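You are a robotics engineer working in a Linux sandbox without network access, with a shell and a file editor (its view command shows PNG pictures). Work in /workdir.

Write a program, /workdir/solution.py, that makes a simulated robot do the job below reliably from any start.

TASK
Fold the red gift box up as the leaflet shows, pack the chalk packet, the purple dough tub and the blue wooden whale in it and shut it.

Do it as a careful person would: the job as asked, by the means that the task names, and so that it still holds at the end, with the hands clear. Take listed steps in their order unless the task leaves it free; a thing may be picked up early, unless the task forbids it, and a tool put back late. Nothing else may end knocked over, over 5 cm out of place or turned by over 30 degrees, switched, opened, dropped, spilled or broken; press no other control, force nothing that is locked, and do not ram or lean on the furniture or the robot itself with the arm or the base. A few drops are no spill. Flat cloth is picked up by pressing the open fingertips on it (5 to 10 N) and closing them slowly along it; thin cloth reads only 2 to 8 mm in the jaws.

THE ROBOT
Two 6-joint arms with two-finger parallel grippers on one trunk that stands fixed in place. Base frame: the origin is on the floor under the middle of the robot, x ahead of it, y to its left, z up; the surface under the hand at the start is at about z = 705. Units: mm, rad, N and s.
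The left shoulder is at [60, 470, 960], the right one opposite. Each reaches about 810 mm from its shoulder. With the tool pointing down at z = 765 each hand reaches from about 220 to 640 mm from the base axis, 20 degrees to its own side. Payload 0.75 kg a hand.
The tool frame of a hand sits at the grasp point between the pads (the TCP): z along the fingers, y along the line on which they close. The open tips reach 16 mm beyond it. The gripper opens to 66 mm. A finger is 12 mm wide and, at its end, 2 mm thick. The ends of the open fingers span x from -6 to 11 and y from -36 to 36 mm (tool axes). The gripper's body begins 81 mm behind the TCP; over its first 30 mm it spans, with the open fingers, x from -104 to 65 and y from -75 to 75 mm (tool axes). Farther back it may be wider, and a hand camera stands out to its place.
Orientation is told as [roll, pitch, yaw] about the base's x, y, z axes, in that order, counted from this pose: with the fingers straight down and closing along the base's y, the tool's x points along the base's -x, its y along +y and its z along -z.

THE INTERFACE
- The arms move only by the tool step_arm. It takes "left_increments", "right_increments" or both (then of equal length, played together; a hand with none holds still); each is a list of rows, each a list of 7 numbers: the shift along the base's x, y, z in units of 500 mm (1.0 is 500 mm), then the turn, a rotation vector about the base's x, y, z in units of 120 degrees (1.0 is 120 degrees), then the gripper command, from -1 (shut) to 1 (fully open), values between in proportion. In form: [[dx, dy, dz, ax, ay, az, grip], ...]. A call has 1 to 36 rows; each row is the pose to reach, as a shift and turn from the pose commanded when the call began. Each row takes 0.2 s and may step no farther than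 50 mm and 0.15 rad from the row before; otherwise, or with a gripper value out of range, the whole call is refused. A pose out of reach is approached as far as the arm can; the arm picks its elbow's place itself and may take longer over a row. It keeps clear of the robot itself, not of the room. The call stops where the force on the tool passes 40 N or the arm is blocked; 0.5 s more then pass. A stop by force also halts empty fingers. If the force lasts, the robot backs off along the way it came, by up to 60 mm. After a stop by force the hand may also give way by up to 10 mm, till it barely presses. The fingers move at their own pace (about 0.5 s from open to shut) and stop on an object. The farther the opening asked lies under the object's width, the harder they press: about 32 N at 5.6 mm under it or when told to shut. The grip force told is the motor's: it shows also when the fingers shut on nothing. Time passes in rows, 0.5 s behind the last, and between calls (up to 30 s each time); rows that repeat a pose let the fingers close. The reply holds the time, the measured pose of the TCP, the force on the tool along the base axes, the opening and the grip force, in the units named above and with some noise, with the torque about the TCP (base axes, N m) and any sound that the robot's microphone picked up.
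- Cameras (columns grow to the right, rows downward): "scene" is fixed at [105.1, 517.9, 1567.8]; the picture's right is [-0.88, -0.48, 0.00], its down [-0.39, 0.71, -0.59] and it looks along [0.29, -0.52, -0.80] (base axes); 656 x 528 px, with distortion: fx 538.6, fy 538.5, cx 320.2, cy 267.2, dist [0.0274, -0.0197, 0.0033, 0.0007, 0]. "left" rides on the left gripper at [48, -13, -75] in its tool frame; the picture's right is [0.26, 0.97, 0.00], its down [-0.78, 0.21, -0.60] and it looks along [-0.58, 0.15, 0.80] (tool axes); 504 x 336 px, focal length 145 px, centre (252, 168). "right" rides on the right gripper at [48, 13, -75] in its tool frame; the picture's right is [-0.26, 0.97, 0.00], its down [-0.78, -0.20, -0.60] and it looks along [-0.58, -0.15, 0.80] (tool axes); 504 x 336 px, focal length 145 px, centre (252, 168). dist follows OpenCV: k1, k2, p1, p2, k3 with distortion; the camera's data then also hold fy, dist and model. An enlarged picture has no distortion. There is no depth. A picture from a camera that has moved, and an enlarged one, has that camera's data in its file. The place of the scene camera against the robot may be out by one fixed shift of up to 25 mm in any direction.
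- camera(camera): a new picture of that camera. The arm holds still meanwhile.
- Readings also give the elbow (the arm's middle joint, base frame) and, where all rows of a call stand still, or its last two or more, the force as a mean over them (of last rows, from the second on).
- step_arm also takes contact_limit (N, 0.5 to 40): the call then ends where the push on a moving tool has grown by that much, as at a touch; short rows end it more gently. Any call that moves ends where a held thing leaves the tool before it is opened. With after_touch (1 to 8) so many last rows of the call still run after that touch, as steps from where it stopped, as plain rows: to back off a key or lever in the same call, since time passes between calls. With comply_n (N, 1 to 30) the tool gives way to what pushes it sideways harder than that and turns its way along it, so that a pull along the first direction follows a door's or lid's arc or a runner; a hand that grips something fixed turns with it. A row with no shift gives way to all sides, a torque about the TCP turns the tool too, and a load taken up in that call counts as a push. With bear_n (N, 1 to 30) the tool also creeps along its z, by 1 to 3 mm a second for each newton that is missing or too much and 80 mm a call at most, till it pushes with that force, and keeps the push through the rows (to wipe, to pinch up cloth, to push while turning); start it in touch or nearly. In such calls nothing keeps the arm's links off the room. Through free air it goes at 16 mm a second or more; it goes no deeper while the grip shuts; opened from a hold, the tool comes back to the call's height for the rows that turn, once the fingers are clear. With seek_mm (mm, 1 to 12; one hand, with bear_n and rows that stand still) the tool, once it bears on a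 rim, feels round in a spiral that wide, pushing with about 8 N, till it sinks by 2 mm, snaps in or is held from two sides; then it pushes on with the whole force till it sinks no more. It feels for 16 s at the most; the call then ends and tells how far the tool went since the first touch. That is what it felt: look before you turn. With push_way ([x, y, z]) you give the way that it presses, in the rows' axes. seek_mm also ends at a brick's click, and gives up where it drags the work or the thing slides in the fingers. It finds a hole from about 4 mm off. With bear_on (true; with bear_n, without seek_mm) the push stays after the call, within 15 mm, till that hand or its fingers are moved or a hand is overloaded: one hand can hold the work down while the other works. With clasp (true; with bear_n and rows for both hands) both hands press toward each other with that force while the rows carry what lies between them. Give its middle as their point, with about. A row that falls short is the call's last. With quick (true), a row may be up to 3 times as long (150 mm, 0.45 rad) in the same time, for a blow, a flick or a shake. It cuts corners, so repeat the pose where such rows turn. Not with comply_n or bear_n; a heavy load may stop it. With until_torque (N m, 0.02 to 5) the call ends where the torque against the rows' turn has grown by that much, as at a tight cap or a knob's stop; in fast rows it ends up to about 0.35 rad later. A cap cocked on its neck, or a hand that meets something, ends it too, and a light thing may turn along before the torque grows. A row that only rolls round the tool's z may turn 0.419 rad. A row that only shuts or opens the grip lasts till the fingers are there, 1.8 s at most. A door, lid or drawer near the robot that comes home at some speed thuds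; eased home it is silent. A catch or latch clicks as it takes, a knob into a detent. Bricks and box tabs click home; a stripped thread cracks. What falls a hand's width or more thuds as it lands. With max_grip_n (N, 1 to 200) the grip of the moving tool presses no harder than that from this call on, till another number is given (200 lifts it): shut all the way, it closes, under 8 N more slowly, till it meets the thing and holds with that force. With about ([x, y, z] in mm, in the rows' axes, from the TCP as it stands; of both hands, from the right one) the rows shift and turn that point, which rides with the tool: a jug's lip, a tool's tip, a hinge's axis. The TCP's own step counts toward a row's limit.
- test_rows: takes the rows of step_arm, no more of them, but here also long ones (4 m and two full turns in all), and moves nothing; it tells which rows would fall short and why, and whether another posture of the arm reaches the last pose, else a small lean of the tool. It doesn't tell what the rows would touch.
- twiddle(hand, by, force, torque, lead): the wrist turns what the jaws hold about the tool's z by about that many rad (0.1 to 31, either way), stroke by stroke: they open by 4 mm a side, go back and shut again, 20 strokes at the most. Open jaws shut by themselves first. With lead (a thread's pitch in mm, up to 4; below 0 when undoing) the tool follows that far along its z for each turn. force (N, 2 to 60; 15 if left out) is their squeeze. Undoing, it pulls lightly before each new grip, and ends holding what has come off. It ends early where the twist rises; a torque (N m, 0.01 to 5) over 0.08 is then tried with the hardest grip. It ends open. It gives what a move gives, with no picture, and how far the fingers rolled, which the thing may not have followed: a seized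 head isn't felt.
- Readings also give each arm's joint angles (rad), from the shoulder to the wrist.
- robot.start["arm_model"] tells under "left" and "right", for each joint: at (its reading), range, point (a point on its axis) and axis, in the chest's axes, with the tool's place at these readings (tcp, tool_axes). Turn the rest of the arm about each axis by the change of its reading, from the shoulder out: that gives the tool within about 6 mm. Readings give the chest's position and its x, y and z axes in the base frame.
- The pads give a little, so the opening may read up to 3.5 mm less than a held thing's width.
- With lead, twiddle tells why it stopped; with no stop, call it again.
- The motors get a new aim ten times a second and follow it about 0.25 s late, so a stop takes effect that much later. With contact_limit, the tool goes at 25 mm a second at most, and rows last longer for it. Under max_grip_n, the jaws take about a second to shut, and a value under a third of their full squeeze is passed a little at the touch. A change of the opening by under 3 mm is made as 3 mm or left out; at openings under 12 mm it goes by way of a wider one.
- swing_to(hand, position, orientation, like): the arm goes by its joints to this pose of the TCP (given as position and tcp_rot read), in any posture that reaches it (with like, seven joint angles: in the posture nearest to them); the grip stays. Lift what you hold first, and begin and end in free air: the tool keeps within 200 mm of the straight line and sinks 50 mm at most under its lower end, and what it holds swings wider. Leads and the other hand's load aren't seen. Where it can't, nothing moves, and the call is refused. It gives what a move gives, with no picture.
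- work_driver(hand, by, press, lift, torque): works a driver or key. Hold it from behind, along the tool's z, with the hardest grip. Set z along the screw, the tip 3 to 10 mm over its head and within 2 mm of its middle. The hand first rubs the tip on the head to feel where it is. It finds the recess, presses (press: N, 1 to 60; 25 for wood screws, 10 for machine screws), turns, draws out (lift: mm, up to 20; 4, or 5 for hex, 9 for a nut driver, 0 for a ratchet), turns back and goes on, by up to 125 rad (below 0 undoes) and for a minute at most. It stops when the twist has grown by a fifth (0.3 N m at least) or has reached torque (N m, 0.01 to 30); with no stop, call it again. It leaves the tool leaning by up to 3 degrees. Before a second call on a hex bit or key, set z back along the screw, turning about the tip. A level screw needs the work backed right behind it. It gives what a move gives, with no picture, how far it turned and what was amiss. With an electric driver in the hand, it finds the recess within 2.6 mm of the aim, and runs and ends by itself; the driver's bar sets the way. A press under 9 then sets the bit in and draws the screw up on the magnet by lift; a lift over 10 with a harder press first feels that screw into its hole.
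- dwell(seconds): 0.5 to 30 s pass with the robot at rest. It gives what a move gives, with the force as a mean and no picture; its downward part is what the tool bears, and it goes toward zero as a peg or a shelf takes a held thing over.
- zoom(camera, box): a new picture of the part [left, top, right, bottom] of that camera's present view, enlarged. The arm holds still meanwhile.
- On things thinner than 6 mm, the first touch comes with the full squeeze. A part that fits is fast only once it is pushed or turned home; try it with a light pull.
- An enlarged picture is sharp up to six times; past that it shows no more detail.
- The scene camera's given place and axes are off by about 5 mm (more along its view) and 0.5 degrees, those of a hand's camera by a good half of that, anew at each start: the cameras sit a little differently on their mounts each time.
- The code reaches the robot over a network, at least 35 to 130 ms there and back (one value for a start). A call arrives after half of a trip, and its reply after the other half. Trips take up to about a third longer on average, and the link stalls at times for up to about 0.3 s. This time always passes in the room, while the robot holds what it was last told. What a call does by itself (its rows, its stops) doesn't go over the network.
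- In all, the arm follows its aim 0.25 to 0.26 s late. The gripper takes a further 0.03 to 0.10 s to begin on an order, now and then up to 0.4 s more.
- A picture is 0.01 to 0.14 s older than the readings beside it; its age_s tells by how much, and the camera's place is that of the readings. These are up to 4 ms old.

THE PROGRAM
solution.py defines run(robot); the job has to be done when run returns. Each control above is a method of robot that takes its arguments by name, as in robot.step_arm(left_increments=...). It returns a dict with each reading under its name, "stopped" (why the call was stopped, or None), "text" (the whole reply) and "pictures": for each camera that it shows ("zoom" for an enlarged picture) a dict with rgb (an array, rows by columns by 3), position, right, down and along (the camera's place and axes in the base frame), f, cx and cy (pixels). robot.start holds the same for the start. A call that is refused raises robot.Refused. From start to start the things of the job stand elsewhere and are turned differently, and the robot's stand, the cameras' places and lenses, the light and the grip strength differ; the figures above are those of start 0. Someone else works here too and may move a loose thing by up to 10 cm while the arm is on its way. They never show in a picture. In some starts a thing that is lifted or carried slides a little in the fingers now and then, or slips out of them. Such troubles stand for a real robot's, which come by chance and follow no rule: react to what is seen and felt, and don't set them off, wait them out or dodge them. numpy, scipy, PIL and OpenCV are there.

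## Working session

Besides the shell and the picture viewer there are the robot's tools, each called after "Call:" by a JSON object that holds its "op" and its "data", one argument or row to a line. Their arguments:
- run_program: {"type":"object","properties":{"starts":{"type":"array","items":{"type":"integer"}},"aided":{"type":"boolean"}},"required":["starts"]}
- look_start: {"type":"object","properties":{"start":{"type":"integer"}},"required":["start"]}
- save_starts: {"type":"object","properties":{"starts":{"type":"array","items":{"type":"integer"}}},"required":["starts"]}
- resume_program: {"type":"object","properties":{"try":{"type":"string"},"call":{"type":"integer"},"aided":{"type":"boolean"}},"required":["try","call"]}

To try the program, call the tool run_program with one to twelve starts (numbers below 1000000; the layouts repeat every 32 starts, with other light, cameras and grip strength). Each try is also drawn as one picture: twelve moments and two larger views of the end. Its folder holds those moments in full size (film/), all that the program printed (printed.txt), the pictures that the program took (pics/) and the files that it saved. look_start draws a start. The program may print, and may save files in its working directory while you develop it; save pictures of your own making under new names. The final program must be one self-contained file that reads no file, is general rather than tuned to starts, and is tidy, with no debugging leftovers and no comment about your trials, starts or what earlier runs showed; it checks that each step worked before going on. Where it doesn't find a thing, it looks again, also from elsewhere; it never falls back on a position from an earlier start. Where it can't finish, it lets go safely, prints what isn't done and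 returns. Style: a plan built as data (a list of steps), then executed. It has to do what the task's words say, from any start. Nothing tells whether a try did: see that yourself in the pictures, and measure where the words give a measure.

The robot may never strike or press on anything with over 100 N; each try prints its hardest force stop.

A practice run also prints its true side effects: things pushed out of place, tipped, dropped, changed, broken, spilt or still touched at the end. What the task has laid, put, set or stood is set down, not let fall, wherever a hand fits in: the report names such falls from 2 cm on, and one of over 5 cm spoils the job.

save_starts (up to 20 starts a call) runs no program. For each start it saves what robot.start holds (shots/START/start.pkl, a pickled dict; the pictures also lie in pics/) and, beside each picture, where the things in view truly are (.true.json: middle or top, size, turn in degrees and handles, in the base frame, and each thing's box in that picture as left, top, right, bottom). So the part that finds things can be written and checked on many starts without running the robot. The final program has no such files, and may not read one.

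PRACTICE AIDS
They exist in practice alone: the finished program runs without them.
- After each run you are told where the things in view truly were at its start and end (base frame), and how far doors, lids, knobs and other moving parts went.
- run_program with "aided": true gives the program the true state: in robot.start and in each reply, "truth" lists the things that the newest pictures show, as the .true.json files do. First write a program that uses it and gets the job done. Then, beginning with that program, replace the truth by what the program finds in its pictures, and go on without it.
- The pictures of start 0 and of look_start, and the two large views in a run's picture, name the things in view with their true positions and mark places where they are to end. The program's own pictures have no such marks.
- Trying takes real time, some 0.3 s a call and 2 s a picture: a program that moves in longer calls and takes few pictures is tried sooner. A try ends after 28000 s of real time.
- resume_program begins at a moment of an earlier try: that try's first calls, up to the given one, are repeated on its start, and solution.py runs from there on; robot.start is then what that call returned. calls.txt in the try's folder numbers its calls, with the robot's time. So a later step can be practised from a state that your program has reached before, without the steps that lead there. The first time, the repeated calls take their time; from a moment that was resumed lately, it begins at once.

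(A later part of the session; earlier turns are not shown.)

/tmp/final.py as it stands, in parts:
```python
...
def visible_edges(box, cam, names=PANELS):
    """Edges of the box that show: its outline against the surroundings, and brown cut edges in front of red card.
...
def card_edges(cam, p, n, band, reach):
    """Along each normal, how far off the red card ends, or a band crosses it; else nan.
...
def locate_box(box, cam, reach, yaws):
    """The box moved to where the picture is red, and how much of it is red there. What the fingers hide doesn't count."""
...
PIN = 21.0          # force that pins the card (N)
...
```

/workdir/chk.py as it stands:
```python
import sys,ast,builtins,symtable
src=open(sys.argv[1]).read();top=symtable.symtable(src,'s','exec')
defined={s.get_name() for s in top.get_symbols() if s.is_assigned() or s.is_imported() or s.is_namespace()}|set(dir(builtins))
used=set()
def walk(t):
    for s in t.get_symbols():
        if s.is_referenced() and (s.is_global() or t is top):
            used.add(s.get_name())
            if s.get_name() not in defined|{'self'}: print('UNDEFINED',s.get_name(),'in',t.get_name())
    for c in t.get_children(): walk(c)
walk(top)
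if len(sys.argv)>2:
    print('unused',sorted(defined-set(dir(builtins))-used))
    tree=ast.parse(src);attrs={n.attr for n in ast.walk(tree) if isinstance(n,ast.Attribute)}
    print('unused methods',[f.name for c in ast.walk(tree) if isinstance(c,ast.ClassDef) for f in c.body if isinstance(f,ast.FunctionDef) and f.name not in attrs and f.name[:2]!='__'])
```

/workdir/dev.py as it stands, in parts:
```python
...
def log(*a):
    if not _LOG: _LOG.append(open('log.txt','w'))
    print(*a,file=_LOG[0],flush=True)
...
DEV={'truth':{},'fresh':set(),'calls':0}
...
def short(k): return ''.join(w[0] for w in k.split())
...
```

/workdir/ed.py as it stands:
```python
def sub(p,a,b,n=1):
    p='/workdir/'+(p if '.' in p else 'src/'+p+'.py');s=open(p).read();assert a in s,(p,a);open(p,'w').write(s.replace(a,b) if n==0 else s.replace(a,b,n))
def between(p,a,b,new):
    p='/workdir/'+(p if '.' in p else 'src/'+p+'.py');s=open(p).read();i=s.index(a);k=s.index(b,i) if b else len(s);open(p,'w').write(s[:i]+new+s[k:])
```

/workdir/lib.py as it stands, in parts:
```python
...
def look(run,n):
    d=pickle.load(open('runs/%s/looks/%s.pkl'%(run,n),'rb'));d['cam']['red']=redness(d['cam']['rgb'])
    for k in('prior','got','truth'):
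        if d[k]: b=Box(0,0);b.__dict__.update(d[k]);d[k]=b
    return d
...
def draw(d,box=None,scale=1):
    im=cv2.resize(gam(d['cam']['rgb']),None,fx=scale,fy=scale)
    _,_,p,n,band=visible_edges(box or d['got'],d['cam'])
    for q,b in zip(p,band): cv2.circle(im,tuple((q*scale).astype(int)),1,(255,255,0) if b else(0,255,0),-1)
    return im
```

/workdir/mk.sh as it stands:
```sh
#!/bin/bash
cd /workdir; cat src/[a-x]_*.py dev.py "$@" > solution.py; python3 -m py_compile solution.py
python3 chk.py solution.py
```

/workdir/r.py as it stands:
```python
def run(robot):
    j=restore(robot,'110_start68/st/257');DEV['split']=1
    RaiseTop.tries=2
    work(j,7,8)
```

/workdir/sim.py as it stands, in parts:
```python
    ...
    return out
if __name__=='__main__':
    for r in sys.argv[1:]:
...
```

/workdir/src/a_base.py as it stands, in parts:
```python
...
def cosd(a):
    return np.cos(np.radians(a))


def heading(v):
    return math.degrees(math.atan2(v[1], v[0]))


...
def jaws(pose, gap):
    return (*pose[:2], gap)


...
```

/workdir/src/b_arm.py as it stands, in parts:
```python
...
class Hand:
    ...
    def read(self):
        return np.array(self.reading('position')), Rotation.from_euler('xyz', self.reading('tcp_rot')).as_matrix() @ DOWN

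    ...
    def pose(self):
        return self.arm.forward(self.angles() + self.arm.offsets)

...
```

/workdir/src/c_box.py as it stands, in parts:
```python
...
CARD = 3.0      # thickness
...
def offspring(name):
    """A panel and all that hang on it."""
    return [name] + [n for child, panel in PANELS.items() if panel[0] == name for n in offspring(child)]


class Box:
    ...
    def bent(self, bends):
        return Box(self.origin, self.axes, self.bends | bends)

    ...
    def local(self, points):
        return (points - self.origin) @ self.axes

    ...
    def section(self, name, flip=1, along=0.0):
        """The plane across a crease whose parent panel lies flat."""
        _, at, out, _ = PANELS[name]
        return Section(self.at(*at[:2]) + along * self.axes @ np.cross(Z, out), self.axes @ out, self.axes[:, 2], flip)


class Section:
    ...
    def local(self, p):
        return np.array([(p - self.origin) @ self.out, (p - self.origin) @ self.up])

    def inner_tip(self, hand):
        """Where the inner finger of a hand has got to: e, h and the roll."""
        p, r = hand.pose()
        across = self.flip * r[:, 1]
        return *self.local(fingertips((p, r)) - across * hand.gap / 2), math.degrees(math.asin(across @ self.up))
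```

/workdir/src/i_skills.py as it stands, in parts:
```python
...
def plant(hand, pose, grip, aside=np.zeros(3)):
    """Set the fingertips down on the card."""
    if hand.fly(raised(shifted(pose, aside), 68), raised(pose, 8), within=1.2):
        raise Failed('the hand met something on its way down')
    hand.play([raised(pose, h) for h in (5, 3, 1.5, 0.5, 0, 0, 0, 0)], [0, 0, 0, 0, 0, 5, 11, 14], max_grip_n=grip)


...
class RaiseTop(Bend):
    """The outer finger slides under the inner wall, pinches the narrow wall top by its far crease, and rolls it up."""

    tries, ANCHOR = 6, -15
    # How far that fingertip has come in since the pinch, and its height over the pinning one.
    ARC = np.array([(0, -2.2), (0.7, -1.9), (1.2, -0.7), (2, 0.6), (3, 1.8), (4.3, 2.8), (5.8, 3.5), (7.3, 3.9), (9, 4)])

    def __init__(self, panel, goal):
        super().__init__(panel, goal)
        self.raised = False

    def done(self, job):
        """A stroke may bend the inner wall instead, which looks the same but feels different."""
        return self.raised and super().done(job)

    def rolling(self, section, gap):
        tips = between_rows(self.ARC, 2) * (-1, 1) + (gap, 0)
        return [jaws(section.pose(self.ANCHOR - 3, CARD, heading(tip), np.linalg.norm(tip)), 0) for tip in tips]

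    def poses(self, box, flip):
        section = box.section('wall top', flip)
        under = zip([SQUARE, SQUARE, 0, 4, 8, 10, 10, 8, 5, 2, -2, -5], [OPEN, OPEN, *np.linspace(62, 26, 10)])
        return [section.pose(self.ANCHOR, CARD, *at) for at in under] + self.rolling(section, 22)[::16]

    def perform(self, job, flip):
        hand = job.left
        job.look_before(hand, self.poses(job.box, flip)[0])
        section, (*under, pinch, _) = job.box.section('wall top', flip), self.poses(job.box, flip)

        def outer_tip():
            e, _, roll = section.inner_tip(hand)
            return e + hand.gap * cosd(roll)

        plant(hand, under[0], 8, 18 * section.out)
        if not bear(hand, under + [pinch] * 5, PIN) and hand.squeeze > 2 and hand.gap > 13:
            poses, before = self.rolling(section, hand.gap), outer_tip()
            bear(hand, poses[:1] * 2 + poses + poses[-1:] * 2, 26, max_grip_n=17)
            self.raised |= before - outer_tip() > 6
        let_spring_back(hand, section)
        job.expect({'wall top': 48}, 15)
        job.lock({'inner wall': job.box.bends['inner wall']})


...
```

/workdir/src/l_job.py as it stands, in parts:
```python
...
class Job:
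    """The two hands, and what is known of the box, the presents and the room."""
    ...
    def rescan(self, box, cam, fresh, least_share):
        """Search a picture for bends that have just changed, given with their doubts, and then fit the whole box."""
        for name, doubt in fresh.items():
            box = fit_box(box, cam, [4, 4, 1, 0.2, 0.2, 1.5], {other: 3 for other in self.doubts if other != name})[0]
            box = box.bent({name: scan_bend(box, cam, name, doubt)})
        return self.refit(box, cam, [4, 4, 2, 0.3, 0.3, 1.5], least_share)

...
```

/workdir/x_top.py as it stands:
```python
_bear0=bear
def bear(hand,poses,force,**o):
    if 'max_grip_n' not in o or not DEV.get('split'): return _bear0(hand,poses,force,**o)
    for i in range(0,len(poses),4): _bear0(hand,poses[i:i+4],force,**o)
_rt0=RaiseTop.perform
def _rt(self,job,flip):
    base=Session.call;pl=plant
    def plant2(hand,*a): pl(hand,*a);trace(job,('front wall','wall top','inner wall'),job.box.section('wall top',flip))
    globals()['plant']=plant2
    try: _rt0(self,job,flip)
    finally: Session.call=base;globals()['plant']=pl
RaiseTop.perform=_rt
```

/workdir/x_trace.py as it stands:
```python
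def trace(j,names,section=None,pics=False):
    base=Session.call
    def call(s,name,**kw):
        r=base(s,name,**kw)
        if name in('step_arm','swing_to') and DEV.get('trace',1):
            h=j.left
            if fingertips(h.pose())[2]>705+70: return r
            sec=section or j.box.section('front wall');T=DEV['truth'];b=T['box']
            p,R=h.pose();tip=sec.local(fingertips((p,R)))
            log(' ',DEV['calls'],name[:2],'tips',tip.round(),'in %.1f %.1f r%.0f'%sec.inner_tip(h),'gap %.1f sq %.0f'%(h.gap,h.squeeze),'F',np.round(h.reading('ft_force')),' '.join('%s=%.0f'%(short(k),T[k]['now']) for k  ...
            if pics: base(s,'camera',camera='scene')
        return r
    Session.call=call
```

```bash
cd /workdir && cat > /tmp/e.py <<'E'
exec(open('ed.py').read())
sub('i_skills','''        if not bear(hand, under + [pinch] * 5, PIN) and hand.squeeze > 2 and hand.gap > 13:
            poses, before = self.rolling(section, hand.gap), outer_tip()
            bear(hand, poses[:1] * 2 + poses + poses[-1:] * 2, 26, max_grip_n=17)
''','''        plant(hand, under[0], 12, 18 * section.out)
        if not bear(hand, under + [jaws(pinch, told) for told in (22, 18, 14, 0, 0, 0)], PIN) and hand.gap > 13:
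            poses, before = self.rolling(section, hand.gap), outer_tip()
            bear(hand, poses[:1] * 2 + poses[:4], 26, max_grip_n=14)
            bear(hand, poses[4:] + poses[-1:] * 2, 26, max_grip_n=25)
''')
sub('i_skills','''        plant(hand, under[0], 8, 18 * section.out)
''','')
sub('i_skills','(3, 1.8), (4.3, 2.8), (5.8, 3.5), (7.3, 3.9), (9, 4)])','(3, 1.9), (4.3, 3.1), (5.8, 4), (7.3, 4.5), (9, 4.6)])')
E
python3 /tmp/e.py; ./mk.sh x_trace.py x_top.py r.py; cat > last.sh <<'E'
#!/bin/bash
cat $(ls -d /workdir/runs/* | sort -V | tail -1)/log.txt | cut -c1-${1:-150}
E
chmod +x last.sh
```

```text
(no output)
```

Call:
{"op": "resume_program", "data": {
  "try": "110_start68",
  "call": 257,
  "aided": true
}}

```text
start 68: the program ran to its end; ended at 604 s after 36 calls; force stops 0; side effects: none; picture: runs/114_start68/film.png
truly, at the start (base frame, mm): red gift box middle [451.0, 311.0, 706.0], turned -17.0 degrees; chalk packet middle [596.0, -128.0, 720.0], turned -86.0 degrees; red gift box inside top [451.0, 313.0, 708.0], turned -17.0 degrees; purple dough tub middle [510.0, -137.0, 725.0], turned -91.0 degrees; blue wooden whale middle [427.0, -120.0, 720.0], turned -99.0 degrees; red gift box wall top middle [412.0, 186.0, 706.0], turned to -0.0 degrees (shut 90.0, open 0.0); red gift box inner wall middle [404.0, 159.0, 706.0], turned to -0.0 degrees (shut 90.0, open 0.0); red gift box front wall middle [421.0, 214.0, 706.0], turned to -0.0 degrees (shut 90.0, open 0.0); red gift box left front ear middle [309.0, 248.0, 706.0], turned to -0.0 degrees (shut 90.0, open 0.0); tray of presents middle [510.0, -127.0, 712.0], turned -91.0 degrees; red gift box right front ear middle [532.0, 179.0, 706.0], turned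 to -0.0 degrees (shut 90.0, open 0.0); red gift box left side middle [339.0, 346.0, 706.0], turned to -0.0 degrees (shut 90.0, open 0.0); red gift box right side middle [563.0, 277.0, 706.0], turned to 0.0 degrees (shut 90.0, open 0.0); red gift box back wall middle [481.0, 409.0, 706.0], turned to -0.0 degrees (shut 90.0, open 0.0); red gift box left back ear middle [370.0, 443.0, 706.0], turned to 0.0 degrees (shut 90.0, open 0.0); middle birch drawer middle [481.0, -178.0, 591.0], slid to 0.0 (shut 0.0, open 304.0)
truly, at the end (base frame, mm): red gift box middle [451.0, 473.0, 707.0], turned -20.0 degrees; chalk packet middle [596.0, -128.0, 720.0], turned -86.0 degrees; red gift box inside top [451.0, 475.0, 708.0], turned -20.0 degrees; purple dough tub middle [510.0, -137.0, 725.0], turned -91.0 degrees; blue wooden whale middle [427.0, -120.0, 720.0], turned -99.0 degrees; red gift box inner wall middle [406.0, 350.0, 737.0], turned to 43.6 degrees (shut 90.0, open 0.0); red gift box left front ear middle [356.0, 423.0, 739.0], turned to 78.1 degrees (shut 90.0, open 0.0); red gift box right front ear middle [490.0, 372.0, 739.0], turned to 73.7 degrees (shut 90.0, open 0.0); red gift box wall top middle [406.0, 351.0, 709.0], turned to 48.8 degrees (shut 90.0, open 0.0); red gift box front wall middle [416.0, 377.0, 706.0], turned to -0.0 degrees (shut 90.0, open 0.0); red gift box left side middle [358.0, 507.0, 731.0], turned to 72.7 degrees (shut 90.0, open 0.0); red gift box right side middle [544.0, 439.0, 731.0], turned to 73.2 degrees (shut 90.0, open 0.0); red gift box left back ear middle [410.0, 574.0, 739.0], turned to 75.5 degrees (shut 90.0, open 0.0); red gift box right back ear middle [547.0, 525.0, 739.0], turned to 73.8 degrees (shut 90.0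, open 0.0); glockenspiel mallet middle [612.0, -370.0, 713.0], turned -90.0 degrees; sponge middle [635.0, -585.0, 721.0]
truly, parts that move: red gift box wall top turns from 90 (shut) to 0 (open) degrees: -0 at the start, -0 to 93.2 on the way, 48.8 at the end; red gift box inner wall turns from 90 (shut) to 0 (open) degrees: -0 at the start, -0 to 74.9 on the way, 43.6 at the end; red gift box front wall turns from 90 (shut) to 0 (open) degrees: -0 at the start, -0.4 to 0.1 on the way, -0 at the end; red gift box left front ear turns from 90 (shut) to 0 (open) degrees: -0 at the start, -0 to 78.6 on the way, 78.1 at the end; red gift box right front ear turns from 90 (shut) to 0 (open) degrees: -0 at the start, -0 to 74.1 on the way, 73.7 at the end; red gift box left side turns from 90 (shut) to 0 (open) degrees: -0 at the start, -0 to 72.7 on the way, 72.7 at the end; red gift box right side turns from 90 (shut) to 0 (open) degrees: 0 at the start, 0 to 73.2 on the way, 73.2 at the end; red gift box back wall turns from 90 (shut) to 0 (open) degrees: -0 at the start, -0.2 to 0.1 on the way, 0 at the end
```

```bash
cd /workdir && ./last.sh
```

```text
== mark 257 7 fold the wall top t528
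 try -1 ease 3.0
  l 260 0.99  451,460/-19 [ 1 -3 -1] rbe=69/74 
  263 st tips [-1.  6.] in -9.2 6.4 r-6 gap 16.8 sq 10 F [-3. -4. 20.] fw=-0 wt=7 iw=74 @450,465,707 t0 
  264 st tips [-1.  5.] in -9.2 6.3 r-7 gap 16.5 sq 12 F [-1. -3. 24.] fw=-0 wt=7 iw=75 @450,465,707 t0 
  265 st tips [-1.  6.] in -9.4 6.6 r-4 gap 16.2 sq 12 F [ 0. -4. 18.] fw=-0 wt=12 iw=74 @450,465,707 t0 
  266 st tips [-1.  7.] in -7.6 6.5 r5 gap 12.5 sq 22 F [-7. -2. 29.] fw=-0 wt=33 iw=67 @451,465,707 t0 
  267 st tips [-2.  9.] in -3.7 7.9 r17 gap 4.3 sq 23 F [-7. -2. 29.] fw=-0 wt=49 iw=64 @452,468,707 t0 
  268 st tips [-2.  9.] in -4.1 8.2 r28 gap 4.3 sq 23 F [-5. -4. 26.] fw=-0 wt=58 iw=66 @452,468,707 t0 
  269 st tips [-3.  9.] in -4.6 8.1 r31 gap 4.3 sq 23 F [-4. -4. 27.] fw=-0 wt=62 iw=66 @452,468,707 t0 
  270 st tips [29. 19.] in -2.6 9.6 r16 gap 66.0 sq 0 F [ 2. -0. -1.] fw=-0 wt=30 iw=45 @450,470,707 t0 
  S 275 0.94  450,466/-19 [ 1 -3  0] wt=31/30 rbe=68/74 
 try -1 ease 3.0
  l 278 0.95  450,467/-19 [ 1 -3  0] rbe=68/74 
  281 st tips [-4.  4.] in -14.2 5.5 r-6 gap 21.4 sq 11 F [-2. -3. 20.] fw=-0 wt=38 iw=49 @451,469,707 t0 
  282 st tips [-4.  5.] in -14.3 5.5 r-5 gap 21.4 sq 12 F [ 2. -3. 22.] fw=-0 wt=40 iw=49 @451,469,706 t0 
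  283 st tips [-4.  5.] in -14.1 5.6 r-4 gap 20.8 sq 13 F [ 1. -3. 20.] fw=-0 wt=47 iw=49 @451,469,706 t0 
  284 st tips [-4.  6.] in -10.9 5.8 r4 gap 13.9 sq 18 F [-2. -2. 25.] fw=0 wt=78 iw=34 @452,470,707 t0 
  285 st tips [-5.  7.] in -9.7 5.8 r12 gap 10.6 sq 20 F [-9. -0. 32.] fw=-0 wt=93 iw=25 @452,470,707 t0 
  286 st tips [-3.  7.] in -4.2 6.7 r19 gap 3.0 sq 27 F [-5. -3. 27.] fw=-0 wt=92 iw=24 @453,472,707 t0 
  287 st tips [-3.  7.] in -4.2 6.7 r21 gap 3.0 sq 27 F [-4. -2. 27.] fw=-0 wt=93 iw=25 @453,472,707 t0 
  288 st tips [27. 15.] in -4.8 6.7 r15 gap 66.0 sq 0 F [ 1.  0. -2.] fw=-0 wt=49 iw=45 @452,475,707 t0 
  S 293 0.95  450,469/-19 [ 0 -4  1] wt=48/49 rbe=66/74 
== mark 293 end
iw=44 lbe=76 lfe=78 ls=73 rbe=74 rfe=74 rs=73 wt=49 @451,473,707 y-20 t0
```

```bash
cd /workdir && cat > /tmp/e.py <<'E'
exec(open('ed.py').read())
sub('i_skills','tries, ANCHOR = 6, -15','tries, ANCHOR = 6, -18')
sub('i_skills','''        self.raised = False

    def done(self, job):
        """A stroke may bend the inner wall instead, which looks the same but feels different."""
        return self.raised and super().done(job)
''','''        self.strokes = 0

    def done(self, job):
        """One stroke may bend the inner wall instead, which looks the same."""
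        return self.strokes >= 2 and super().done(job)
''')
sub('i_skills','section.pose(self.ANCHOR - 3, CARD, heading(tip), np.linalg.norm(tip))','section.pose(self.ANCHOR - 4, CARD, min(24, heading(tip)), np.linalg.norm(tip))')
sub('i_skills','''
        def outer_tip():
            e, _, roll = section.inner_tip(hand)
            return e + hand.gap * cosd(roll)

''','')
sub('i_skills','''            poses, before = self.rolling(section, hand.gap), outer_tip()
''','''            poses = self.rolling(section, hand.gap)
''')
sub('i_skills','''            bear(hand, poses[4:] + poses[-1:] * 2, 26, max_grip_n=25)
            self.raised |= before - outer_tip() > 6
''','''            self.strokes += not bear(hand, poses[4:] + poses[-1:] * 2, 26, max_grip_n=25)
''')
sub('i_skills','np.linspace(62, 26, 10)','np.linspace(62, 29, 10)')
sub('i_skills','self.rolling(section, 22)[::16]','self.rolling(section, 25)[::16]')
sub('i_skills','(22, 18, 14, 0, 0, 0)','(25, 21, 17, 13, 0, 0, 0)')
E
python3 /tmp/e.py; grep -n "class RaiseTop" -A36 src/i_skills.py | tail -16; for r in 109 110; do ./brief.sh $r 12 | grep -E "^(####|1[2-4]@)" | cut -c1-200; done; cat src/d_see.py | sed -n 1,150p
```

```text
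146-        under = zip([SQUARE, SQUARE, 0, 4, 8, 10, 10, 8, 5, 2, -2, -5], [OPEN, OPEN, *np.linspace(62, 29, 10)])
147-        return [section.pose(self.ANCHOR, CARD, *at) for at in under] + self.rolling(section, 25)[::16]
148-
149-    def perform(self, job, flip):
150-        hand = job.left
151-        job.look_before(hand, self.poses(job.box, flip)[0])
152-        section, (*under, pinch, _) = job.box.section('wall top', flip), self.poses(job.box, flip)
153-        plant(hand, under[0], 12, 18 * section.out)
154-        if not bear(hand, under + [jaws(pinch, told) for told in (25, 21, 17, 13, 0, 0, 0)], PIN) and hand.gap > 13:
155-            poses = self.rolling(section, hand.gap)
156-            bear(hand, poses[:1] * 2 + poses[:4], 26, max_grip_n=14)
157-            self.strokes += not bear(hand, poses[4:] + poses[-1:] * 2, 26, max_grip_n=25)
158-        let_spring_back(hand, section)
159-        job.expect({'wall top': 48}, 15)
160-        job.lock({'inner wall': job.box.bends['inner wall']})
161-
#### 109_start36
#### 109_start42
12@444 llw: >377,408,180 . |e1.1 27/33 27/33 |e1.1 96/95
13@491 rlw: |e0.6 ~ 31/35 |e1.1 99/98
14@521 lf: |e1.4 33/? 32/35 |e1.6 81/?
#### 109_start45
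12@462 llw: >586,356,28 . >592,264,29 . |e0.7 35/34 |e0.9 99/97
13@517 rlw: |e1.1 18/? 13/15 |e1.1 31/41 34/41 |e1.1 97/96
14@577 lf: |e1.0 33/? . |e1.0 79/?
#### 109_start59
12@457 llw: >441,497,173 . |e1.1 8/? |e1.0 22/34 27/34 |e1.1 95/94
13@520 rlw: |e1.0 30/34 |e0.9 95/95
14@551 lf: |e1.7 38/? . |e1.7 33/? 32/? |e1.6 75/?
#### 110_start1
#### 110_start14
12@575 llw: >380,389,-178 . |e1.0 28/33 30/33 |e0.9 89/93 |e0.7 92/96
13@639 rlw: |e0.7 31/34 |e0.6 98/97
14@666 lf: |e1.1 34/34 |e1.4 86/84
#### 110_start2
#### 110_start28
#### 110_start68
#### 110_start74
12@507 llw: >329,568,342 . |e1.0 30/33 |e1.0 98/96
13@548 rlw: |e1.1 45/0 |e1.1 48/0 |e0.8 46/1 |e0.8 48/0 >346,554,-3 . |e1.1 47/0 |e1.1 45/1 |e1.1 45/0 |e1.1 48/1 |e1.1 46/1 {FAILED it has not worked in several tries} {lbe=71 llw=96 ls=89 rbe=78 rs=
# ---------------------------------------------------------------- seeing the fingers and the box

def profiles(image, centres, normals, reach):
    """The image sampled every quarter pixel along a short line through each centre."""
    steps = np.arange(-reach, reach + 0.01, 0.25)
    q = centres[:, None] + normals[:, None] * steps[:, None] - 0.5
    return steps, map_coordinates(image, [q[..., 1], q[..., 0]], order=1, cval=np.nan)


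def step_place(values, first, width):
    """Where, in samples from first, a profile makes its step within the given width."""
    part = np.take_along_axis(values, np.clip(first[:, None] + np.arange(width + 1), 0, values.shape[1] - 1), 1)
    share = (part[:, -1:] - part) / (part[:, -1:] - part[:, :1] + 1e-6)
    return np.clip(share, -0.2, 1.2).sum(1) - 0.5


def image_normals(cam, points, tangents, outward):
    p = project(cam, points)
    t = project(cam, points + tangents) - p
    n = np.c_[t[:, 1], -t[:, 0]] / (np.linalg.norm(t, axis=1)[:, None] + 1e-9)
    return p, n * np.sign(np.sum(n * (project(cam, points + outward) - p), 1))[:, None]


# Outline edges of an open finger (tool axes, y from its pad): from, to, outward, points.
FINGER_EDGES = [((-4.1, 0.7, 8), (-19.9, 4.9, -37), (-1, 0, 0), 14),
                ((8.7, 3.8, 13), (14.4, 14.9, -14), (0, 1, 0), 14),
                ((0, 0, 15.9), (5, 0, 15.9), (0, 0, 1), 5)]
FINGER_HULL = np.array([(-7, -2, 18), (11, -2, 18), (11, 6, 18), (18, 45, -30), (29, 70, -62), (-40, 60, -70), (-40, 5, -80)])


def find_mount(arm, pictures):
    """How the hand camera sits on its mount, from where it sees its own open fingers in all these pictures."""
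    spread = np.r_[2.5, 2.5, 2.5, np.radians([0.25] * 3)]
    grey = np.mean([picture['rgb'].max(2) for picture in pictures], 0) + 10
    tcp, r = arm.forward(pictures[0]['angles'])
    edges = [(np.linspace(a, b, n) + Y * pictures[0]['gap'] / 2, np.tile(unit(np.subtract(b, a)), (n, 1)),
              np.tile(out, (n, 1))) for a, b, out, n in FINGER_EDGES]
    points, tangents, outward = (np.vstack([v * (1, s, 1) for v in part for s in (1, -1)]) @ r.T for part in zip(*edges))
    points, x = points + tcp, np.zeros(6)

    def camera(x):
        return arm.camera(pictures[0], np.zeros(6), x * spread)

    for reach in (12, 8, 6, 4, 3, 3):
        p, n = image_normals(camera(x), points, tangents, outward)
        steps, v = profiles(grey, p, n, reach + 1)
        rise = np.nan_to_num(np.log(v[:, 8:] / v[:, :-8]))
        k = rise.argmax(1)
        found = p + n * np.clip(np.nan_to_num(steps[k] + (step_place(v, k - 3, 14) - 3) / 4), -reach, reach)[:, None]
        n = n * (rise.max(1) > 0.15)[:, None]
        x = least_squares(lambda x: np.r_[np.sum((project(camera(x), points) - found) * n, 1), 0.4 * x], x,
                          loss='cauchy', f_scale=max(0.4, reach / 6), max_nfev=8).x
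    return x * spread


def outline_samples():
    """For each panel: points along its outline, their tangents and outward normals, and whether the card is cut there."""
    samples = {}
    for name, (_, _, _, outline) in PANELS.items():
        rows = []
        for a, b in zip(outline, np.roll(outline, -1, 0)):
            length, t = np.linalg.norm(b - a), unit(b - a)
            if length > 20:
                rows += [[*(a + s * t), 0, *t, 0, t[1], -t[0], 0] for s in np.linspace(3, length - 3, int(length / 4))]
        points, tangents, normals = np.array(rows).reshape(-1, 3, 3).transpose(1, 0, 2)
        creases = [(at, out) for other, (parent, at, out, _) in PANELS.items() if name in (other, parent) and parent]
        cut = np.min([np.abs((points - at) @ out) for at, out in creases], 0) > 1
        samples[name] = points, tangents, normals, cut
    return samples


SAMPLES = outline_samples()


def first_card(frames, eye, points):
    """How far along each ray from the eye the card is first met (1 is at the point), or infinity."""
    nearest = np.full(len(points), np.inf)
    for name, hull in HULLS.items():
        r, t = frames[name]
        start, ray = (eye - t) @ r, (points - eye) @ r
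        far = (CARD / 2 - start[2]) / (ray[:, 2] + 1e-9)
        offset = (start[:2] + far[:, None] * ray[:, :2])[:, None] - hull
        edge = np.roll(hull, -1, 0) - hull
        inside = (edge[:, 0] * offset[..., 1] - edge[:, 1] * offset[..., 0] >= 0).all(1)
        nearest = np.where(inside & (far > 0), np.minimum(nearest, far), nearest)
    return nearest


def visible_edges(box, cam, names=PANELS):
    """Edges of the box that show: its outline against the surroundings, and brown cut edges in front of red card.

    Gives their places, panels, pixels and outward normals there, and which of them are such brown bands."""
    frames, eye, parts = box.frames(), cam['position'], []
    for name in names:
        (flat, tangents, normals, cut), (r, t) = SAMPLES[name], frames[name]
        view = (eye - t) @ r - flat
        facing = np.sum(view * normals, 1) / np.linalg.norm(view, axis=1)
        upper = ((facing > 0) != (view[:, 2] > CARD / 2))[:, None]
        parts.append(((flat + CARD * upper * Z) @ r.T + t, (flat + CARD / 2 * Z) @ r.T + t, tangents @ r.T,
                      (normals + (2 * upper - 1) * Z) @ r.T, cut * facing, np.full(len(flat), name)))
    points, middles, tangents, outward, showing, panel = (np.concatenate(v) for v in zip(*parts))
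    aside = np.cross(points - eye, tangents)
    aside *= (np.sign(np.sum(aside * outward, 1)) / (np.linalg.norm(aside, axis=1) + 1e-9))[:, None]
    depth = (points - eye) @ cam['along']
    pixel = aside * (depth / cam['f'])[:, None]
    near, far = (first_card(frames, eye, points + k * pixel) for k in (1, 4))
    band = (showing > 0.5) & np.isfinite(near + far) & (first_card(frames, eye, middles) > 0.985)
    points = points + (middles - points) * np.select([band, showing > 0], [1, 2])[:, None]      # red ends where a cut edge begins
    p, n = image_normals(cam, points, tangents, aside)
    keep = (depth > 25) & (p > 4).all(1) & (p < np.array(cam['rgb'].shape[1::-1]) - 4).all(1)
    keep &= band | np.isinf(near) & np.isinf(far)
    keep[keep] = ~cam['hidden'][p[keep, 1].astype(int), p[keep, 0].astype(int)]
    return points[keep], panel[keep], p[keep], n[keep], band[keep]


def redness(rgb):
    r, g, b = (rgb[..., c].astype('f4') for c in range(3))
    return (r - np.maximum(g, b)) / (r + g + 12)


def behind_fingers(cam, pose, gap):
    """The parts of a hand's picture that its fingers hide."""
    hidden = np.zeros(cam['rgb'].shape[:2], 'u1')
    for side in (1, -1):
        pixels = project(cam, pose[0] + (FINGER_HULL + Y * gap / 2) * (1, side, 1) @ pose[1].T)
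        cv2.fillConvexPoly(hidden, cv2.convexHull(pixels.astype('i4')), 1)
    return hidden > 0


def card_edges(cam, p, n, band, reach):
    """Along each normal, how far off the red card ends, or a band crosses it; else nan.

    The step in brightness is the sharper one. Against shadow there is only the step in colour."""
    steps, green = profiles(cam['rgb'][..., 1].astype('f4') + 6, p, n, min(40, math.ceil(reach.max())) + 5)
    red = profiles(cam['red'], p, n, steps[-1])[1]
    inner = np.fmax(red[:, :-40], red[:, 12:-28])
    ends = (inner > 0.22) * (red[:, 30:-10] < 0.5 * inner)
    rise, fade = np.log(green[:, 24:-16] / green[:, 16:-24]) * ends, 1.5 * (red[:, 14:-26] - red[:, 26:-14]) * ends
    flank = np.fmin(red[:, 5:-35], red[:, 35:-5])
    dip = 2.5 * (flank - (red[:, 16:-24] + red[:, 20:-20] + red[:, 24:-16]) / 3) * (flank > 0.18)
    off, places = steps[20:-20] / reach[:, None], np.full(len(p), np.nan)
    for cue, wanted, values in ((fade, ~band, red), (rise, ~band, green), (dip, band, None)):
        strength = np.nan_to_num(cue) * (np.abs(off) <= 1)
        k = (strength * (1 - 0.4 * off ** 2)).argmax(1)
        place = steps[k + 20] if values is None else steps[k + 14] + step_place(values, k + 14, 12) / 4
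        places = np.where(wanted & (strength[np.arange(len(k)), k] > 0.2), place, places)
    return places


def fit_box(box, cam, pose_spread, bend_spread):
```

```bash
cd /workdir && sed -n 150,250p src/d_see.py; cat lib.py; for r in 110_start28 110_start68; do grep -A14 "8 fold the front wall" runs/$r/log.txt | cut -c1-130; done
```

```text
def fit_box(box, cam, pose_spread, bend_spread):
    """The box that best matches the picture, given how far its pose (mm, degrees) and bends may be off.

    Also gives the covariance of all these, and the share of the edges that was found."""
    loose, spread = list(bend_spread), np.r_[pose_spread, list(bend_spread.values())]
    x, doubt = np.zeros(len(spread)), np.eye(len(spread))

    def state():
        v = x * spread
        return Box(box.origin + v[:3], exp_rot(np.radians(v[3:6])) @ box.axes,
                   box.bends | {name: box.bends[name] + d for name, d in zip(loose, v[6:])})

    for slack in (1, 1, 0.7, 0.5, 0.3, 0.15, 0.08, 0.04, 0.02, 0.02):
        now = state()
        frames, (points, panel, p, n, band) = now.frames(), visible_edges(now, cam)
        if len(p) < 20:
            return box, doubt, 0.0
        pull = np.stack([np.sum((project(cam, points + 0.1 * axis) - p) * n, 1) * 10 for axis in (X, Y, Z)], 1)
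        columns = [pull, np.radians(np.cross(points - now.origin, pull))]
        for name in loose:
            (r, t), (_, at, out, _) = frames[name], PANELS[name]
            columns.append(np.radians(np.cross(points - r @ at - t, pull) @ r @ np.cross(out, Z))
                           * np.isin(panel, offspring(name)))
        slope = np.column_stack(columns) * spread
        reach = 2 + 2.5 * np.sqrt(np.sum((slope @ doubt) * slope, 1) + slack ** 2 * np.sum(slope ** 2, 1))
        off = card_edges(cam, p, n, band, reach)
        seen, change = np.isfinite(off), np.zeros(len(x))
        slope, off, scale = slope[seen], off[seen], np.clip(reach[seen], 0, 40) / 4 + band[seen] / 2
        for _ in range(4):
            weight = 0.25 / (scale ** 2 + (off - slope @ change) ** 2)
            doubt = np.linalg.inv(slope.T @ (slope * weight[:, None]) + np.eye(len(x)))
            change = doubt @ (slope.T @ (off * weight) - x)
        x += change
    near = np.maximum(2, 3 * np.linalg.norm(pull, axis=1))
    return state(), doubt * np.outer(spread, spread), np.mean(np.isfinite(card_edges(cam, p, n, band, near)))


def scan_bend(box, cam, name, spread):
    """The bend of one crease at which most edges of the card beyond it are found."""
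    def support(bend):
        _, _, p, n, band = visible_edges(box.bent({name: bend}), cam, offspring(name))
        off = card_edges(cam, p, n, band, np.full(len(p), 4.0)) if len(p) else np.zeros(0)
        return np.nansum(np.exp(-off ** 2 / 8)) - 0.3 * len(p) - ((bend - box.bends[name]) / spread) ** 2

    return max(np.arange(max(-20, box.bends[name] - 3 * spread), min(135, box.bends[name] + 3 * spread), 3), key=support)


def level_grid(centre, span, step):
    """Points on the level of centre, with rows along x and columns along y."""
    steps = np.arange(-round(span / step), round(span / step) + 1) * step
    return centre + steps[:, None, None] * X + steps[None, :, None] * Y


def top_view(cam, image, centre, span, step):
    """The picture laid out on a level grid; 0 where it shows nothing."""
    points = level_grid(centre, span, step)
    pixels = np.where(((points - cam['position']) @ cam['along'] > 20)[..., None], project(cam, points) - 0.5, -9)
    return cv2.remap(image.astype('f4'), pixels.astype('f4'), None, cv2.INTER_LINEAR)


def locate(cam, score, solids, centre, reach, yaws, step, rim=0.0, allowed=None):
    """Where, within reach of centre, a thing made of convex solids covers the most score, with little of it in a rim round it.

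    Gives its place, its yaw and the mean score under it."""
    eye, best = cam['position'], (-np.inf,)

    def shadows(yaw):
        points = [solid @ turn(Z, yaw).T + centre for solid in solids]
        return [(eye + (p - eye) * ((eye[2] - centre[2]) / (eye[2] - p[:, 2:])) - centre)[:, 1::-1] / step for p in points]

    outlines = [shadows(yaw) for yaw in yaws]
    half, rim = math.ceil(max(np.abs(np.vstack(o)).max() for o in outlines) + rim / step), round(rim / step)
    view, places = top_view(cam, score, centre, (half + round(reach / step)) * step, step), level_grid(centre, reach, step)
    barred = np.zeros(places.shape[:2], bool) if allowed is None else ~allowed(places)
    for yaw, polygons in zip(yaws, outlines):
        mask = np.zeros((2 * half + 1,) * 2, 'u1')
        for polygon in polygons:
            cv2.fillConvexPoly(mask, cv2.convexHull(((polygon + half) * 16).round().astype('i4')), 1, shift=4)
        sums = cv2.matchTemplate(view, mask.astype('f4'), cv2.TM_CCORR)
        if rim:
            ring = cv2.dilate(mask, cv2.getStructuringElement(cv2.MORPH_ELLIPSE, (2 * rim + 1,) * 2)) - mask
            sums -= cv2.matchTemplate(np.maximum(view, 0), ring.astype('f4'), cv2.TM_CCORR)
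        sums[barred] = -mask.size
        at = np.unravel_index(sums.argmax(), sums.shape)
        best = max(best, (sums[at], at, yaw, sums[at] / mask.sum()))
    return places[best[1]], *best[2:]


def locate_box(box, cam, reach, yaws):
    """The box moved to where the picture is red, and how much of it is red there. What the fingers hide doesn't count."""
    score = np.where(cam['red'] > 0.2, 1.0, -1.0 * ~cam['hidden'])
    solids = [corners - TABLE * Z for corners in box.placed(0, 0, 0).corners()]
    place, yaw, _ = locate(cam, score, solids, box.origin, reach, yaws, 4)
    place, yaw, cover = locate(cam, score, solids, place, 20, yaw + np.arange(-4, 5), 2)
    return box.placed(*place[:2], yaw), cover


import sys,pickle
exec(open('solution.py').read())
class U(pickle.Unpickler):
    def persistent_load(s,n): return None if n=='ROBOT' else globals()[n]
def load(f):
    run=f.split('/')[0]
    j,d=U(open('runs/'+f+'.pkl','rb')).load();j.room=U(open('runs/'+run+'/st/room.pkl','rb')).load();DEV.update(d);j.left.most_push=27;return j
def roomimg(j,box=None):
    h=(j.room.clear<=0).sum(2)*7
    im=cv2.applyColorMap(np.clip(h,0,255).astype('u1'),cv2.COLORMAP_JET);im[h==0]=255
    im=cv2.resize(im,None,fx=3,fy=3,interpolation=0)
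    for c in (box or j.box).corners():
        cv2.polylines(im,[(((c-j.room.corner)[:,1::-1])/7*3).astype('i4')],True,(0,0,200),1)
    return im[::-1,::-1].copy()
def look(run,n):
    d=pickle.load(open('runs/%s/looks/%s.pkl'%(run,n),'rb'));d['cam']['red']=redness(d['cam']['rgb'])
    for k in('prior','got','truth'):
        if d[k]: b=Box(0,0);b.__dict__.update(d[k]);d[k]=b
    return d
def gam(a,g=.6): return ((a/255.)**g*255).astype('u1')[...,::-1].copy()
def draw(d,box=None,scale=1):
    im=cv2.resize(gam(d['cam']['rgb']),None,fx=scale,fy=scale)
    _,_,p,n,band=visible_edges(box or d['got'],d['cam'])
    for q,b in zip(p,band): cv2.circle(im,tuple((q*scale).astype(int)),1,(255,255,0) if b else(0,255,0),-1)
    return im
== mark 350 8 fold the front wall t663
 try 1 ease 2.6 1.0 55.0
  l 353 0.79  368,388/170 [-1  4 -1] wt=59/53 
  S 365 0.84  366,374/171 [-2  3 -1] fw=56/19 wt=45/54 
== mark 365 9 fold the left side t691
 move [366. 374. 172.] [386. 434. 502.] 4
  l 368 0.89  369,376/171 [1 5 1] fw=57/19 wt=45/54 
  S 378 0.73 REJECT 386,434/141 [-1  3  0] 
  S 381 0.75  387,438/142 [0 7 4] 
 try -1 ease 1.0 74.0 97.0
  l 385 0.94  390,437/142 [3 5 1] fw=42/19 wt=45/54 
  S 397 0.82  384,441/143 [-2  8  0] fw=34/8 wt=45/53 ls=88/87 lfe=73/71 lbe=68/69 
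== mark 397 10 fold the right side t765
 try 1 ease 1.3 72.0 97.0
  l 401 0.89  388,437/142 [2 4 0] fw=33/8 wt=45/53 
== mark 286 8 fold the front wall t577
 try -1 ease 1.9 1.0 55.0
  l 289 0.97  463,493/-19 [ 2 -3  1] wt=37/31 rbe=65/74 
  S 300 0.86  465,499/-19 [ 2 -3  0] fw=48/24 wt=45/31 iw=37/49 rbe=65/74 
== mark 300 9 fold the right side t601
 try 1 ease 1.8 75.0 97.0
  l 304 0.92  464,499/-19 [ 1 -4  0] fw=48/24 wt=45/31 iw=37/49 rbe=65/74 
  S 318 0.65 REJECT 464,499/-19 [ 4 -4  0] fw=48/9 wt=45/31 iw=37/48 rs=73/81 rfe=74/75 rbe=65/74 
  S 321 0.70  463,499/-20 [ 3 -4  0] rs=82/81 rfe=74/75 rbe=74/74 
== mark 321 10 fold the left side t661
 try -1 ease 1.6 73.0 97.0
  l 325 0.85  465,502/-20 [ 5 -1  2] fw=50/9 wt=45/31 iw=37/48 rfe=74/75 
  S 339 0.65 REJECT 465,502/-20 [ 3 -1  2] fw=50/8 wt=45/31 iw=37/48 rfe=74/75 ls=72/85 lfe=78/78 lbe=77/76 
  S 342 0.70  465,499/-20 [ 3 -4  1] rfe=74/75 ls=84/85 lfe=80/78 lbe=74/76 
== mark 342 11 roll the front wall over the ears and click it home t721
```

```bash
cd /workdir && ./mk.sh r.py; cat > /tmp/v.py <<'E'
exec(open('lib.py').read())
ims=[]
for run,n in (('110_start28','365'),('110_start68','300')):
    d=look(run,n);T=d['got'].bent({k:d['truth'].bends[k] for k in('front wall','wall top','inner wall')})
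    ims.append(np.hstack([draw(d),draw(d,T)]))
    b=d['got']
    def support(bend,box=b,name='front wall',cam=d['cam']):
        _, _, p, n, band = visible_edges(box.bent({name: bend}), cam, offspring(name))
        off = card_edges(cam, p, n, band, np.full(len(p), 4.0))
        return round(np.nansum(np.exp(-off ** 2 / 8)) - 0.3 * len(p))
    print([(a,support(a)) for a in range(0,70,4)],b.local(d['cam']['position']))
    print([(a,support(a,T)) for a in range(0,70,4)])
cv2.imwrite('v.png',np.vstack(ims))
E
python3 /tmp/v.py; for r in 102 109 110; do ./brief.sh $r 8 | grep -E "^8@" | cut -c1-160; done; cat src/g_eyes.py
```

```text
[(0, -6), (4, 9), (8, 53), (12, 51), (16, 59), (20, 44), (24, 32), (28, -9), (32, -37), (36, -37), (40, -42), (44, -34), (48, -42), (52, 9), (56, 64), (60, 19), (64, -18), (68, -23)] [  76.6 -129.2  454.3]
[(0, 29), (4, 42), (8, 55), (12, 70), (16, 88), (20, 32), (24, -14), (28, -30), (32, -40), (36, -37), (40, -41), (44, -43), (48, -27), (52, 4), (56, 55), (60, 19), (64, -17), (68, -21)]
[(0, -8), (4, -4), (8, 20), (12, 18), (16, 48), (20, 92), (24, 70), (28, 11), (32, -31), (36, -40), (40, -35), (44, 18), (48, 72), (52, 11), (56, -38), (60, -26), (64, -23), (68, -25)] [ -55.6 -121.8  445.2]
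[(0, -7), (4, -7), (8, -1), (12, -3), (16, 19), (20, 56), (24, 103), (28, 47), (32, -2), (36, -24), (40, -31), (44, -13), (48, 65), (52, 31), (56, -35), (60, -43), (64, -37), (68, -37)]
8@362 fw: |e2.1 22/? . |e2.3 46/?
8@290 fw: |e1.7 ~ 3/? |e1.7 4/? |e1.7 27/? |e1.3 43/42 |e2.0 54/54
8@349 fw: |e2.7 13/? |e2.7 19/? |e2.7 44/? |e2.0 48/52
8@324 fw: |e2.0 19/? |e2.0 51/?
8@335 fw: |e2.2 22/? |e2.2 38/? |e2.2 49/?
8@349 fw: |e1.5 21/? |e1.5 38/? |e1.5 50/50
8@357 fw: |e2.3 ~ 29/? 18/? |e2.2 [384 row 18 40 N] 34/? |e2.2 47/49
8@389 fw: |e1.5 15/0 |e1.6 25/19 |e1.4 ~ 38/37 |e1.6 44/53 |e1.8 46/55
8@323 fw: |e2.2 39/19 |e2.0 32/34 |e1.9 46/54
8@350 fw: |e2.6 56/19
8@286 fw: |e1.9 48/24
8@364 fw: |e2.3 [373 row 3 40 N] [374 row 5 40 N] [375 row 7 43 N] 25/0 |e1.9 33/23 |e2.0 ~ 44/42 |e2.2 48/54
# ---------------------------------------------------------------- looking

def lookout(hand, room, point, yaws, distance, slants=()):
    """A pose from which the hand camera sees a point past the fingers, with its rows along y turned by one of the yaws.

    It leans by one of the slants (heading, lean) if it can, and else as little as it must."""
    arm, lens = hand.arm, hand.lens
    tcp, axes = arm.forward(lens['angles'])
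    eye = (lens['position'] - tcp + distance * unit(lens['along'] - 0.53 * lens['down'])) @ axes
    twist, home = 90 - heading(lens['right'] @ axes), heading(arm.shoulder - point)
    for slant in [*slants, *((home, lean) for lean in range(0, 70, 5))]:
        poses = [(point - r @ eye, r) for r in (tool(yaw - twist, *slant) for yaw in yaws)]
        best = max(poses, key=lambda pose: arm.margin([pose]))
        if arm.margin([best]) > 0.2 and is_clear(room, best):
            return best
    raise Failed('a place to look at is out of reach')


def calibration_poses(arm, point):
    """Poses of many kinds from which the hand sees a point on the table."""
    home, poses = heading(arm.shoulder - point), []
    for distance, yaw, lean_to, lean in [(260, 0, 0, 5), (160, 60, 60, 22), (140, 100, -40, 12), (130, 25, 180, 15),
                                         (130, -45, -70, 28), (120, -90, 120, 12), (110, -20, 20, 30)]:
        for more in range(0, 60, 5):
            r = tool(0, home, more) @ DOWN @ tool(home + 180 + yaw, home + lean_to, lean)
            if arm.margin([(point - distance * r[:, 2], r)]) > 0.15 and -r[2, 2] * distance > 85:
                poses.append((point - distance * r[:, 2], r))
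                break
    return poses


def calibrate(arm, pictures, box, trust):
    """Find the arm's joint offsets from pictures of the flat blank, whose place is known to trust (mm).

    Gives the blank and the number of pictures that agree."""
    spread = np.r_[np.radians([1.5, 1.5, 1.5, 2, 2.5, 2]), trust, trust, trust / 5]
    first = np.r_[np.zeros(6), box.origin[:2], box.yaw]
    arm.mount, x, views = find_mount(arm, pictures), first, {}

    def misfit(x):
        origin, axes, rows = np.r_[x[6:8], TABLE], turn(Z, x[8]), [(x - first) / spread]
        for angles, p, r, weight in views.values():
            true_p, true_r = arm.forward(angles + x[:6])
            rows.append(weight @ np.r_[origin + axes @ p - true_p, np.degrees(log_rot(axes @ r @ true_r.T))])
        return np.concatenate(rows)

    for index in [*range(len(pictures))] * 2:
        cam, guess = arm.camera(pictures[index], x[:6]), box.placed(*x[6:])
        if len(views) < 2:
            guess = locate_box(guess, cam, 80, guess.yaw + np.arange(-8, 9, 2))[0]
        seen, doubt, share = fit_box(guess, cam, [12, 12, 12, 3, 3, 2], {})
        p, r = arm.forward(cam['angles'] + x[:6])
        views.pop(index, None)
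        if share > 0.35:
            lever = np.eye(6)
            lever[:3, 3:] = np.radians(np.cross(np.eye(3), p - seen.origin)).T
            noise = lever @ doubt @ lever.T * 4 + np.diag([1.2, 1.2, 1.2, 0.3, 0.3, 0.3]) ** 2
            views[index] = cam['angles'], (p - seen.origin) @ seen.axes, seen.axes.T @ r, np.linalg.inv(np.linalg.cholesky(noise))
            x = least_squares(misfit, x, loss='soft_l1').x
    arm.offsets = x[:6]
    return box.placed(*x[6:]), int(np.sum(np.linalg.norm(misfit(x)[9:].reshape(-1, 6), axis=1) < 5))
```

View /workdir/v.png

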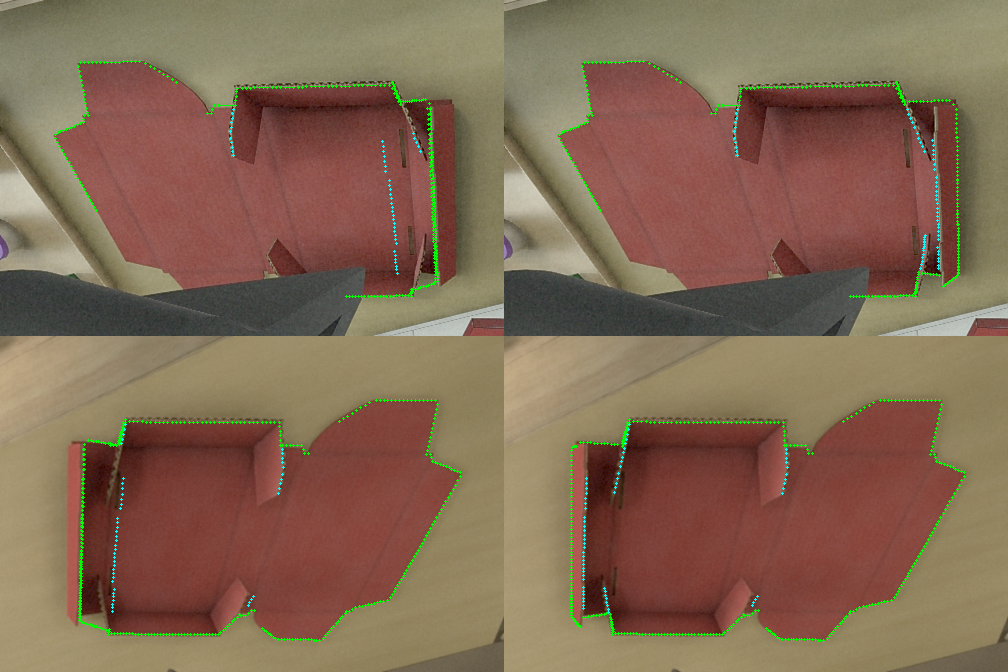

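```bash
cd /workdir && cat > ev2.py <<'E'
exec(open('lib.py').read())
import glob
from multiprocessing import Pool
cv2.setNumThreads(1)
def one(f):
    run,n=f.split('/')[1],f.split('/')[-1][:-4]
    if n[0]=='I': return
    d=look(run,n)
    if d['kind']!='S' or not d['truth']: return
    fresh={k:v for k,v in d['doubts'].items() if v>10}
    if not fresh: return
    j=Job.__new__(Job);j.box,j.doubts=d['prior'],dict(d['doubts'])
    box=locate_box(j.box,d['cam'],40,j.box.yaw+np.arange(-10,11,5))[0]
    Job.refit=_refit0
    ok=j.rescan(box,d['cam'],fresh,0.77)
    return run,n,ok,DEV['share'],{k:(j.box.bends[k],d['truth'].bends[k]) for k in fresh if k in d['fresh']}
if __name__=='__main__':
    R=[r for r in Pool(8).map(one,sorted(sum([glob.glob('runs/%s*/looks/*.pkl'%a) for a in sys.argv[1:]],[]))) if r]
    E={}
    for run,n,ok,sh,b in R:
        for k,(g,t) in b.items():
            if ok: E.setdefault(k.replace('left ','').replace('right ',''),[]).append(g-t)
            if ok and abs(g-t)>9: print(run,n,'%.2f'%sh,short(k),'%.0f/%.0f'%(g,t),end='; ')
    print('\nrejected',sum(not r[2] for r in R),'of',len(R),'share',np.percentile([r[3] for r in R],[5,25,50]).round(2)*100)
    print({k:(len(v),round(np.mean(v),1),round(np.std(v),1)) for k,v in E.items()})
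E
nproc; time OMP_NUM_THREADS=1 python3 ev2.py 109 110; cat > /tmp/e.py <<'E'
exec(open('ed.py').read())
sub('d_see',"(red[:, 30:-10] < 0.5 * inner)","(np.fmax(red[:, 30:-10], red[:, 38:-2]) < 0.5 * inner)")
E
python3 /tmp/e.py; ./mk.sh r.py;  OMP_NUM_THREADS=1 python3 ev2.py 109 110
```

```text
2
109_start42 161 0.96 rs 18/28; 109_start45 556 0.94 rlw 31/41; 109_start59 503 0.98 llw 22/34; 110_start14 227 0.92 lfe 85/69; 110_start14 389 0.91 wt 89/50; 110_start14 403 0.87 fw 15/0; 110_start14 473 0.94 fw 46/55; 110_start2 200 0.91 lfe 86/71; 110_start2 323 0.90 wt 44/35; 110_start2 340 0.84 fw 39/19; 110_start28 365 0.84 fw 56/19; 110_start68 286 0.88 wt 46/31; 110_start68 300 0.86 fw 48/24; 110_start74 103 0.93 ls 27/37; 110_start74 196 0.95 lfe 86/74; 110_start74 381 0.87 fw 25/0; 110_start74 396 0.96 fw 33/23; 110_start74 566 0.99 rlw 45/0; 110_start74 583 0.99 rlw 48/0; 110_start74 596 0.99 rlw 46/1; 110_start74 613 0.99 rlw 48/0; 110_start74 642 0.99 rlw 47/0; 110_start74 655 0.98 rlw 45/1; 110_start74 668 0.98 rlw 45/0; 110_start74 685 0.99 rlw 48/1; 110_start74 702 0.99 rlw 46/1; 
rejected 14 of 237 share [73. 93. 97.]
{'side': (63, np.float64(-1.6), np.float64(2.5)), 'front ear': (18, np.float64(2.6), np.float64(5.7)), 'back ear': (28, np.float64(-0.4), np.float64(0.8)), 'lid wing': (28, np.float64(13.0), np.float64(22.8)), 'back wall': (4, np.float64(-1.8), np.float64(2.9)), 'front wall': (16, np.float64(6.4), np.float64(13.5)), 'inner wall': (15, np.float64(-1.3), np.float64(2.5)), 'wall top': (11, np.float64(6.4), np.float64(12.2)), 'lid flap': (2, np.float64(0.6), np.float64(0.6))}
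109_start42 161 0.96 rs 18/28; 109_start45 556 0.94 rlw 31/41; 109_start59 503 0.98 llw 21/34; 110_start14 227 0.92 lfe 85/69; 110_start14 403 0.87 fw 15/0; 110_start14 473 0.92 fw 46/55; 110_start2 200 0.91 lfe 86/71; 110_start2 323 0.90 wt 45/35; 110_start68 286 0.88 wt 46/31; 110_start74 103 0.93 ls 27/37; 110_start74 196 0.94 lfe 86/74; 110_start74 381 0.97 fw 14/0; 110_start74 396 0.93 fw 34/23; 110_start74 566 0.99 rlw 45/0; 110_start74 583 0.99 rlw 48/0; 110_start74 596 0.99 rlw 46/1; 110_start74 613 0.99 rlw 48/0; 110_start74 642 0.99 rlw 47/0; 110_start74 655 0.98 rlw 45/1; 110_start74 668 0.98 rlw 45/0; 110_start74 685 0.99 rlw 48/1; 110_start74 702 0.99 rlw 46/1; 
rejected 14 of 237 share [72. 93. 97.]
{'side': (63, np.float64(-1.7), np.float64(2.5)), 'front ear': (18, np.float64(2.5), np.float64(5.7)), 'back ear': (28, np.float64(-0.3), np.float64(0.7)), 'lid wing': (28, np.float64(13.0), np.float64(22.9)), 'back wall': (4, np.float64(0.4), np.float64(1.3)), 'front wall': (16, np.float64(0.9), np.float64(7.4)), 'inner wall': (15, np.float64(-1.4), np.float64(2.8)), 'wall top': (11, np.float64(3.4), np.float64(5.6)), 'lid flap': (2, np.float64(0.5), np.float64(0.7))}
real	1m5.134s
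user	2m6.135s
sys	0m0.912s
```

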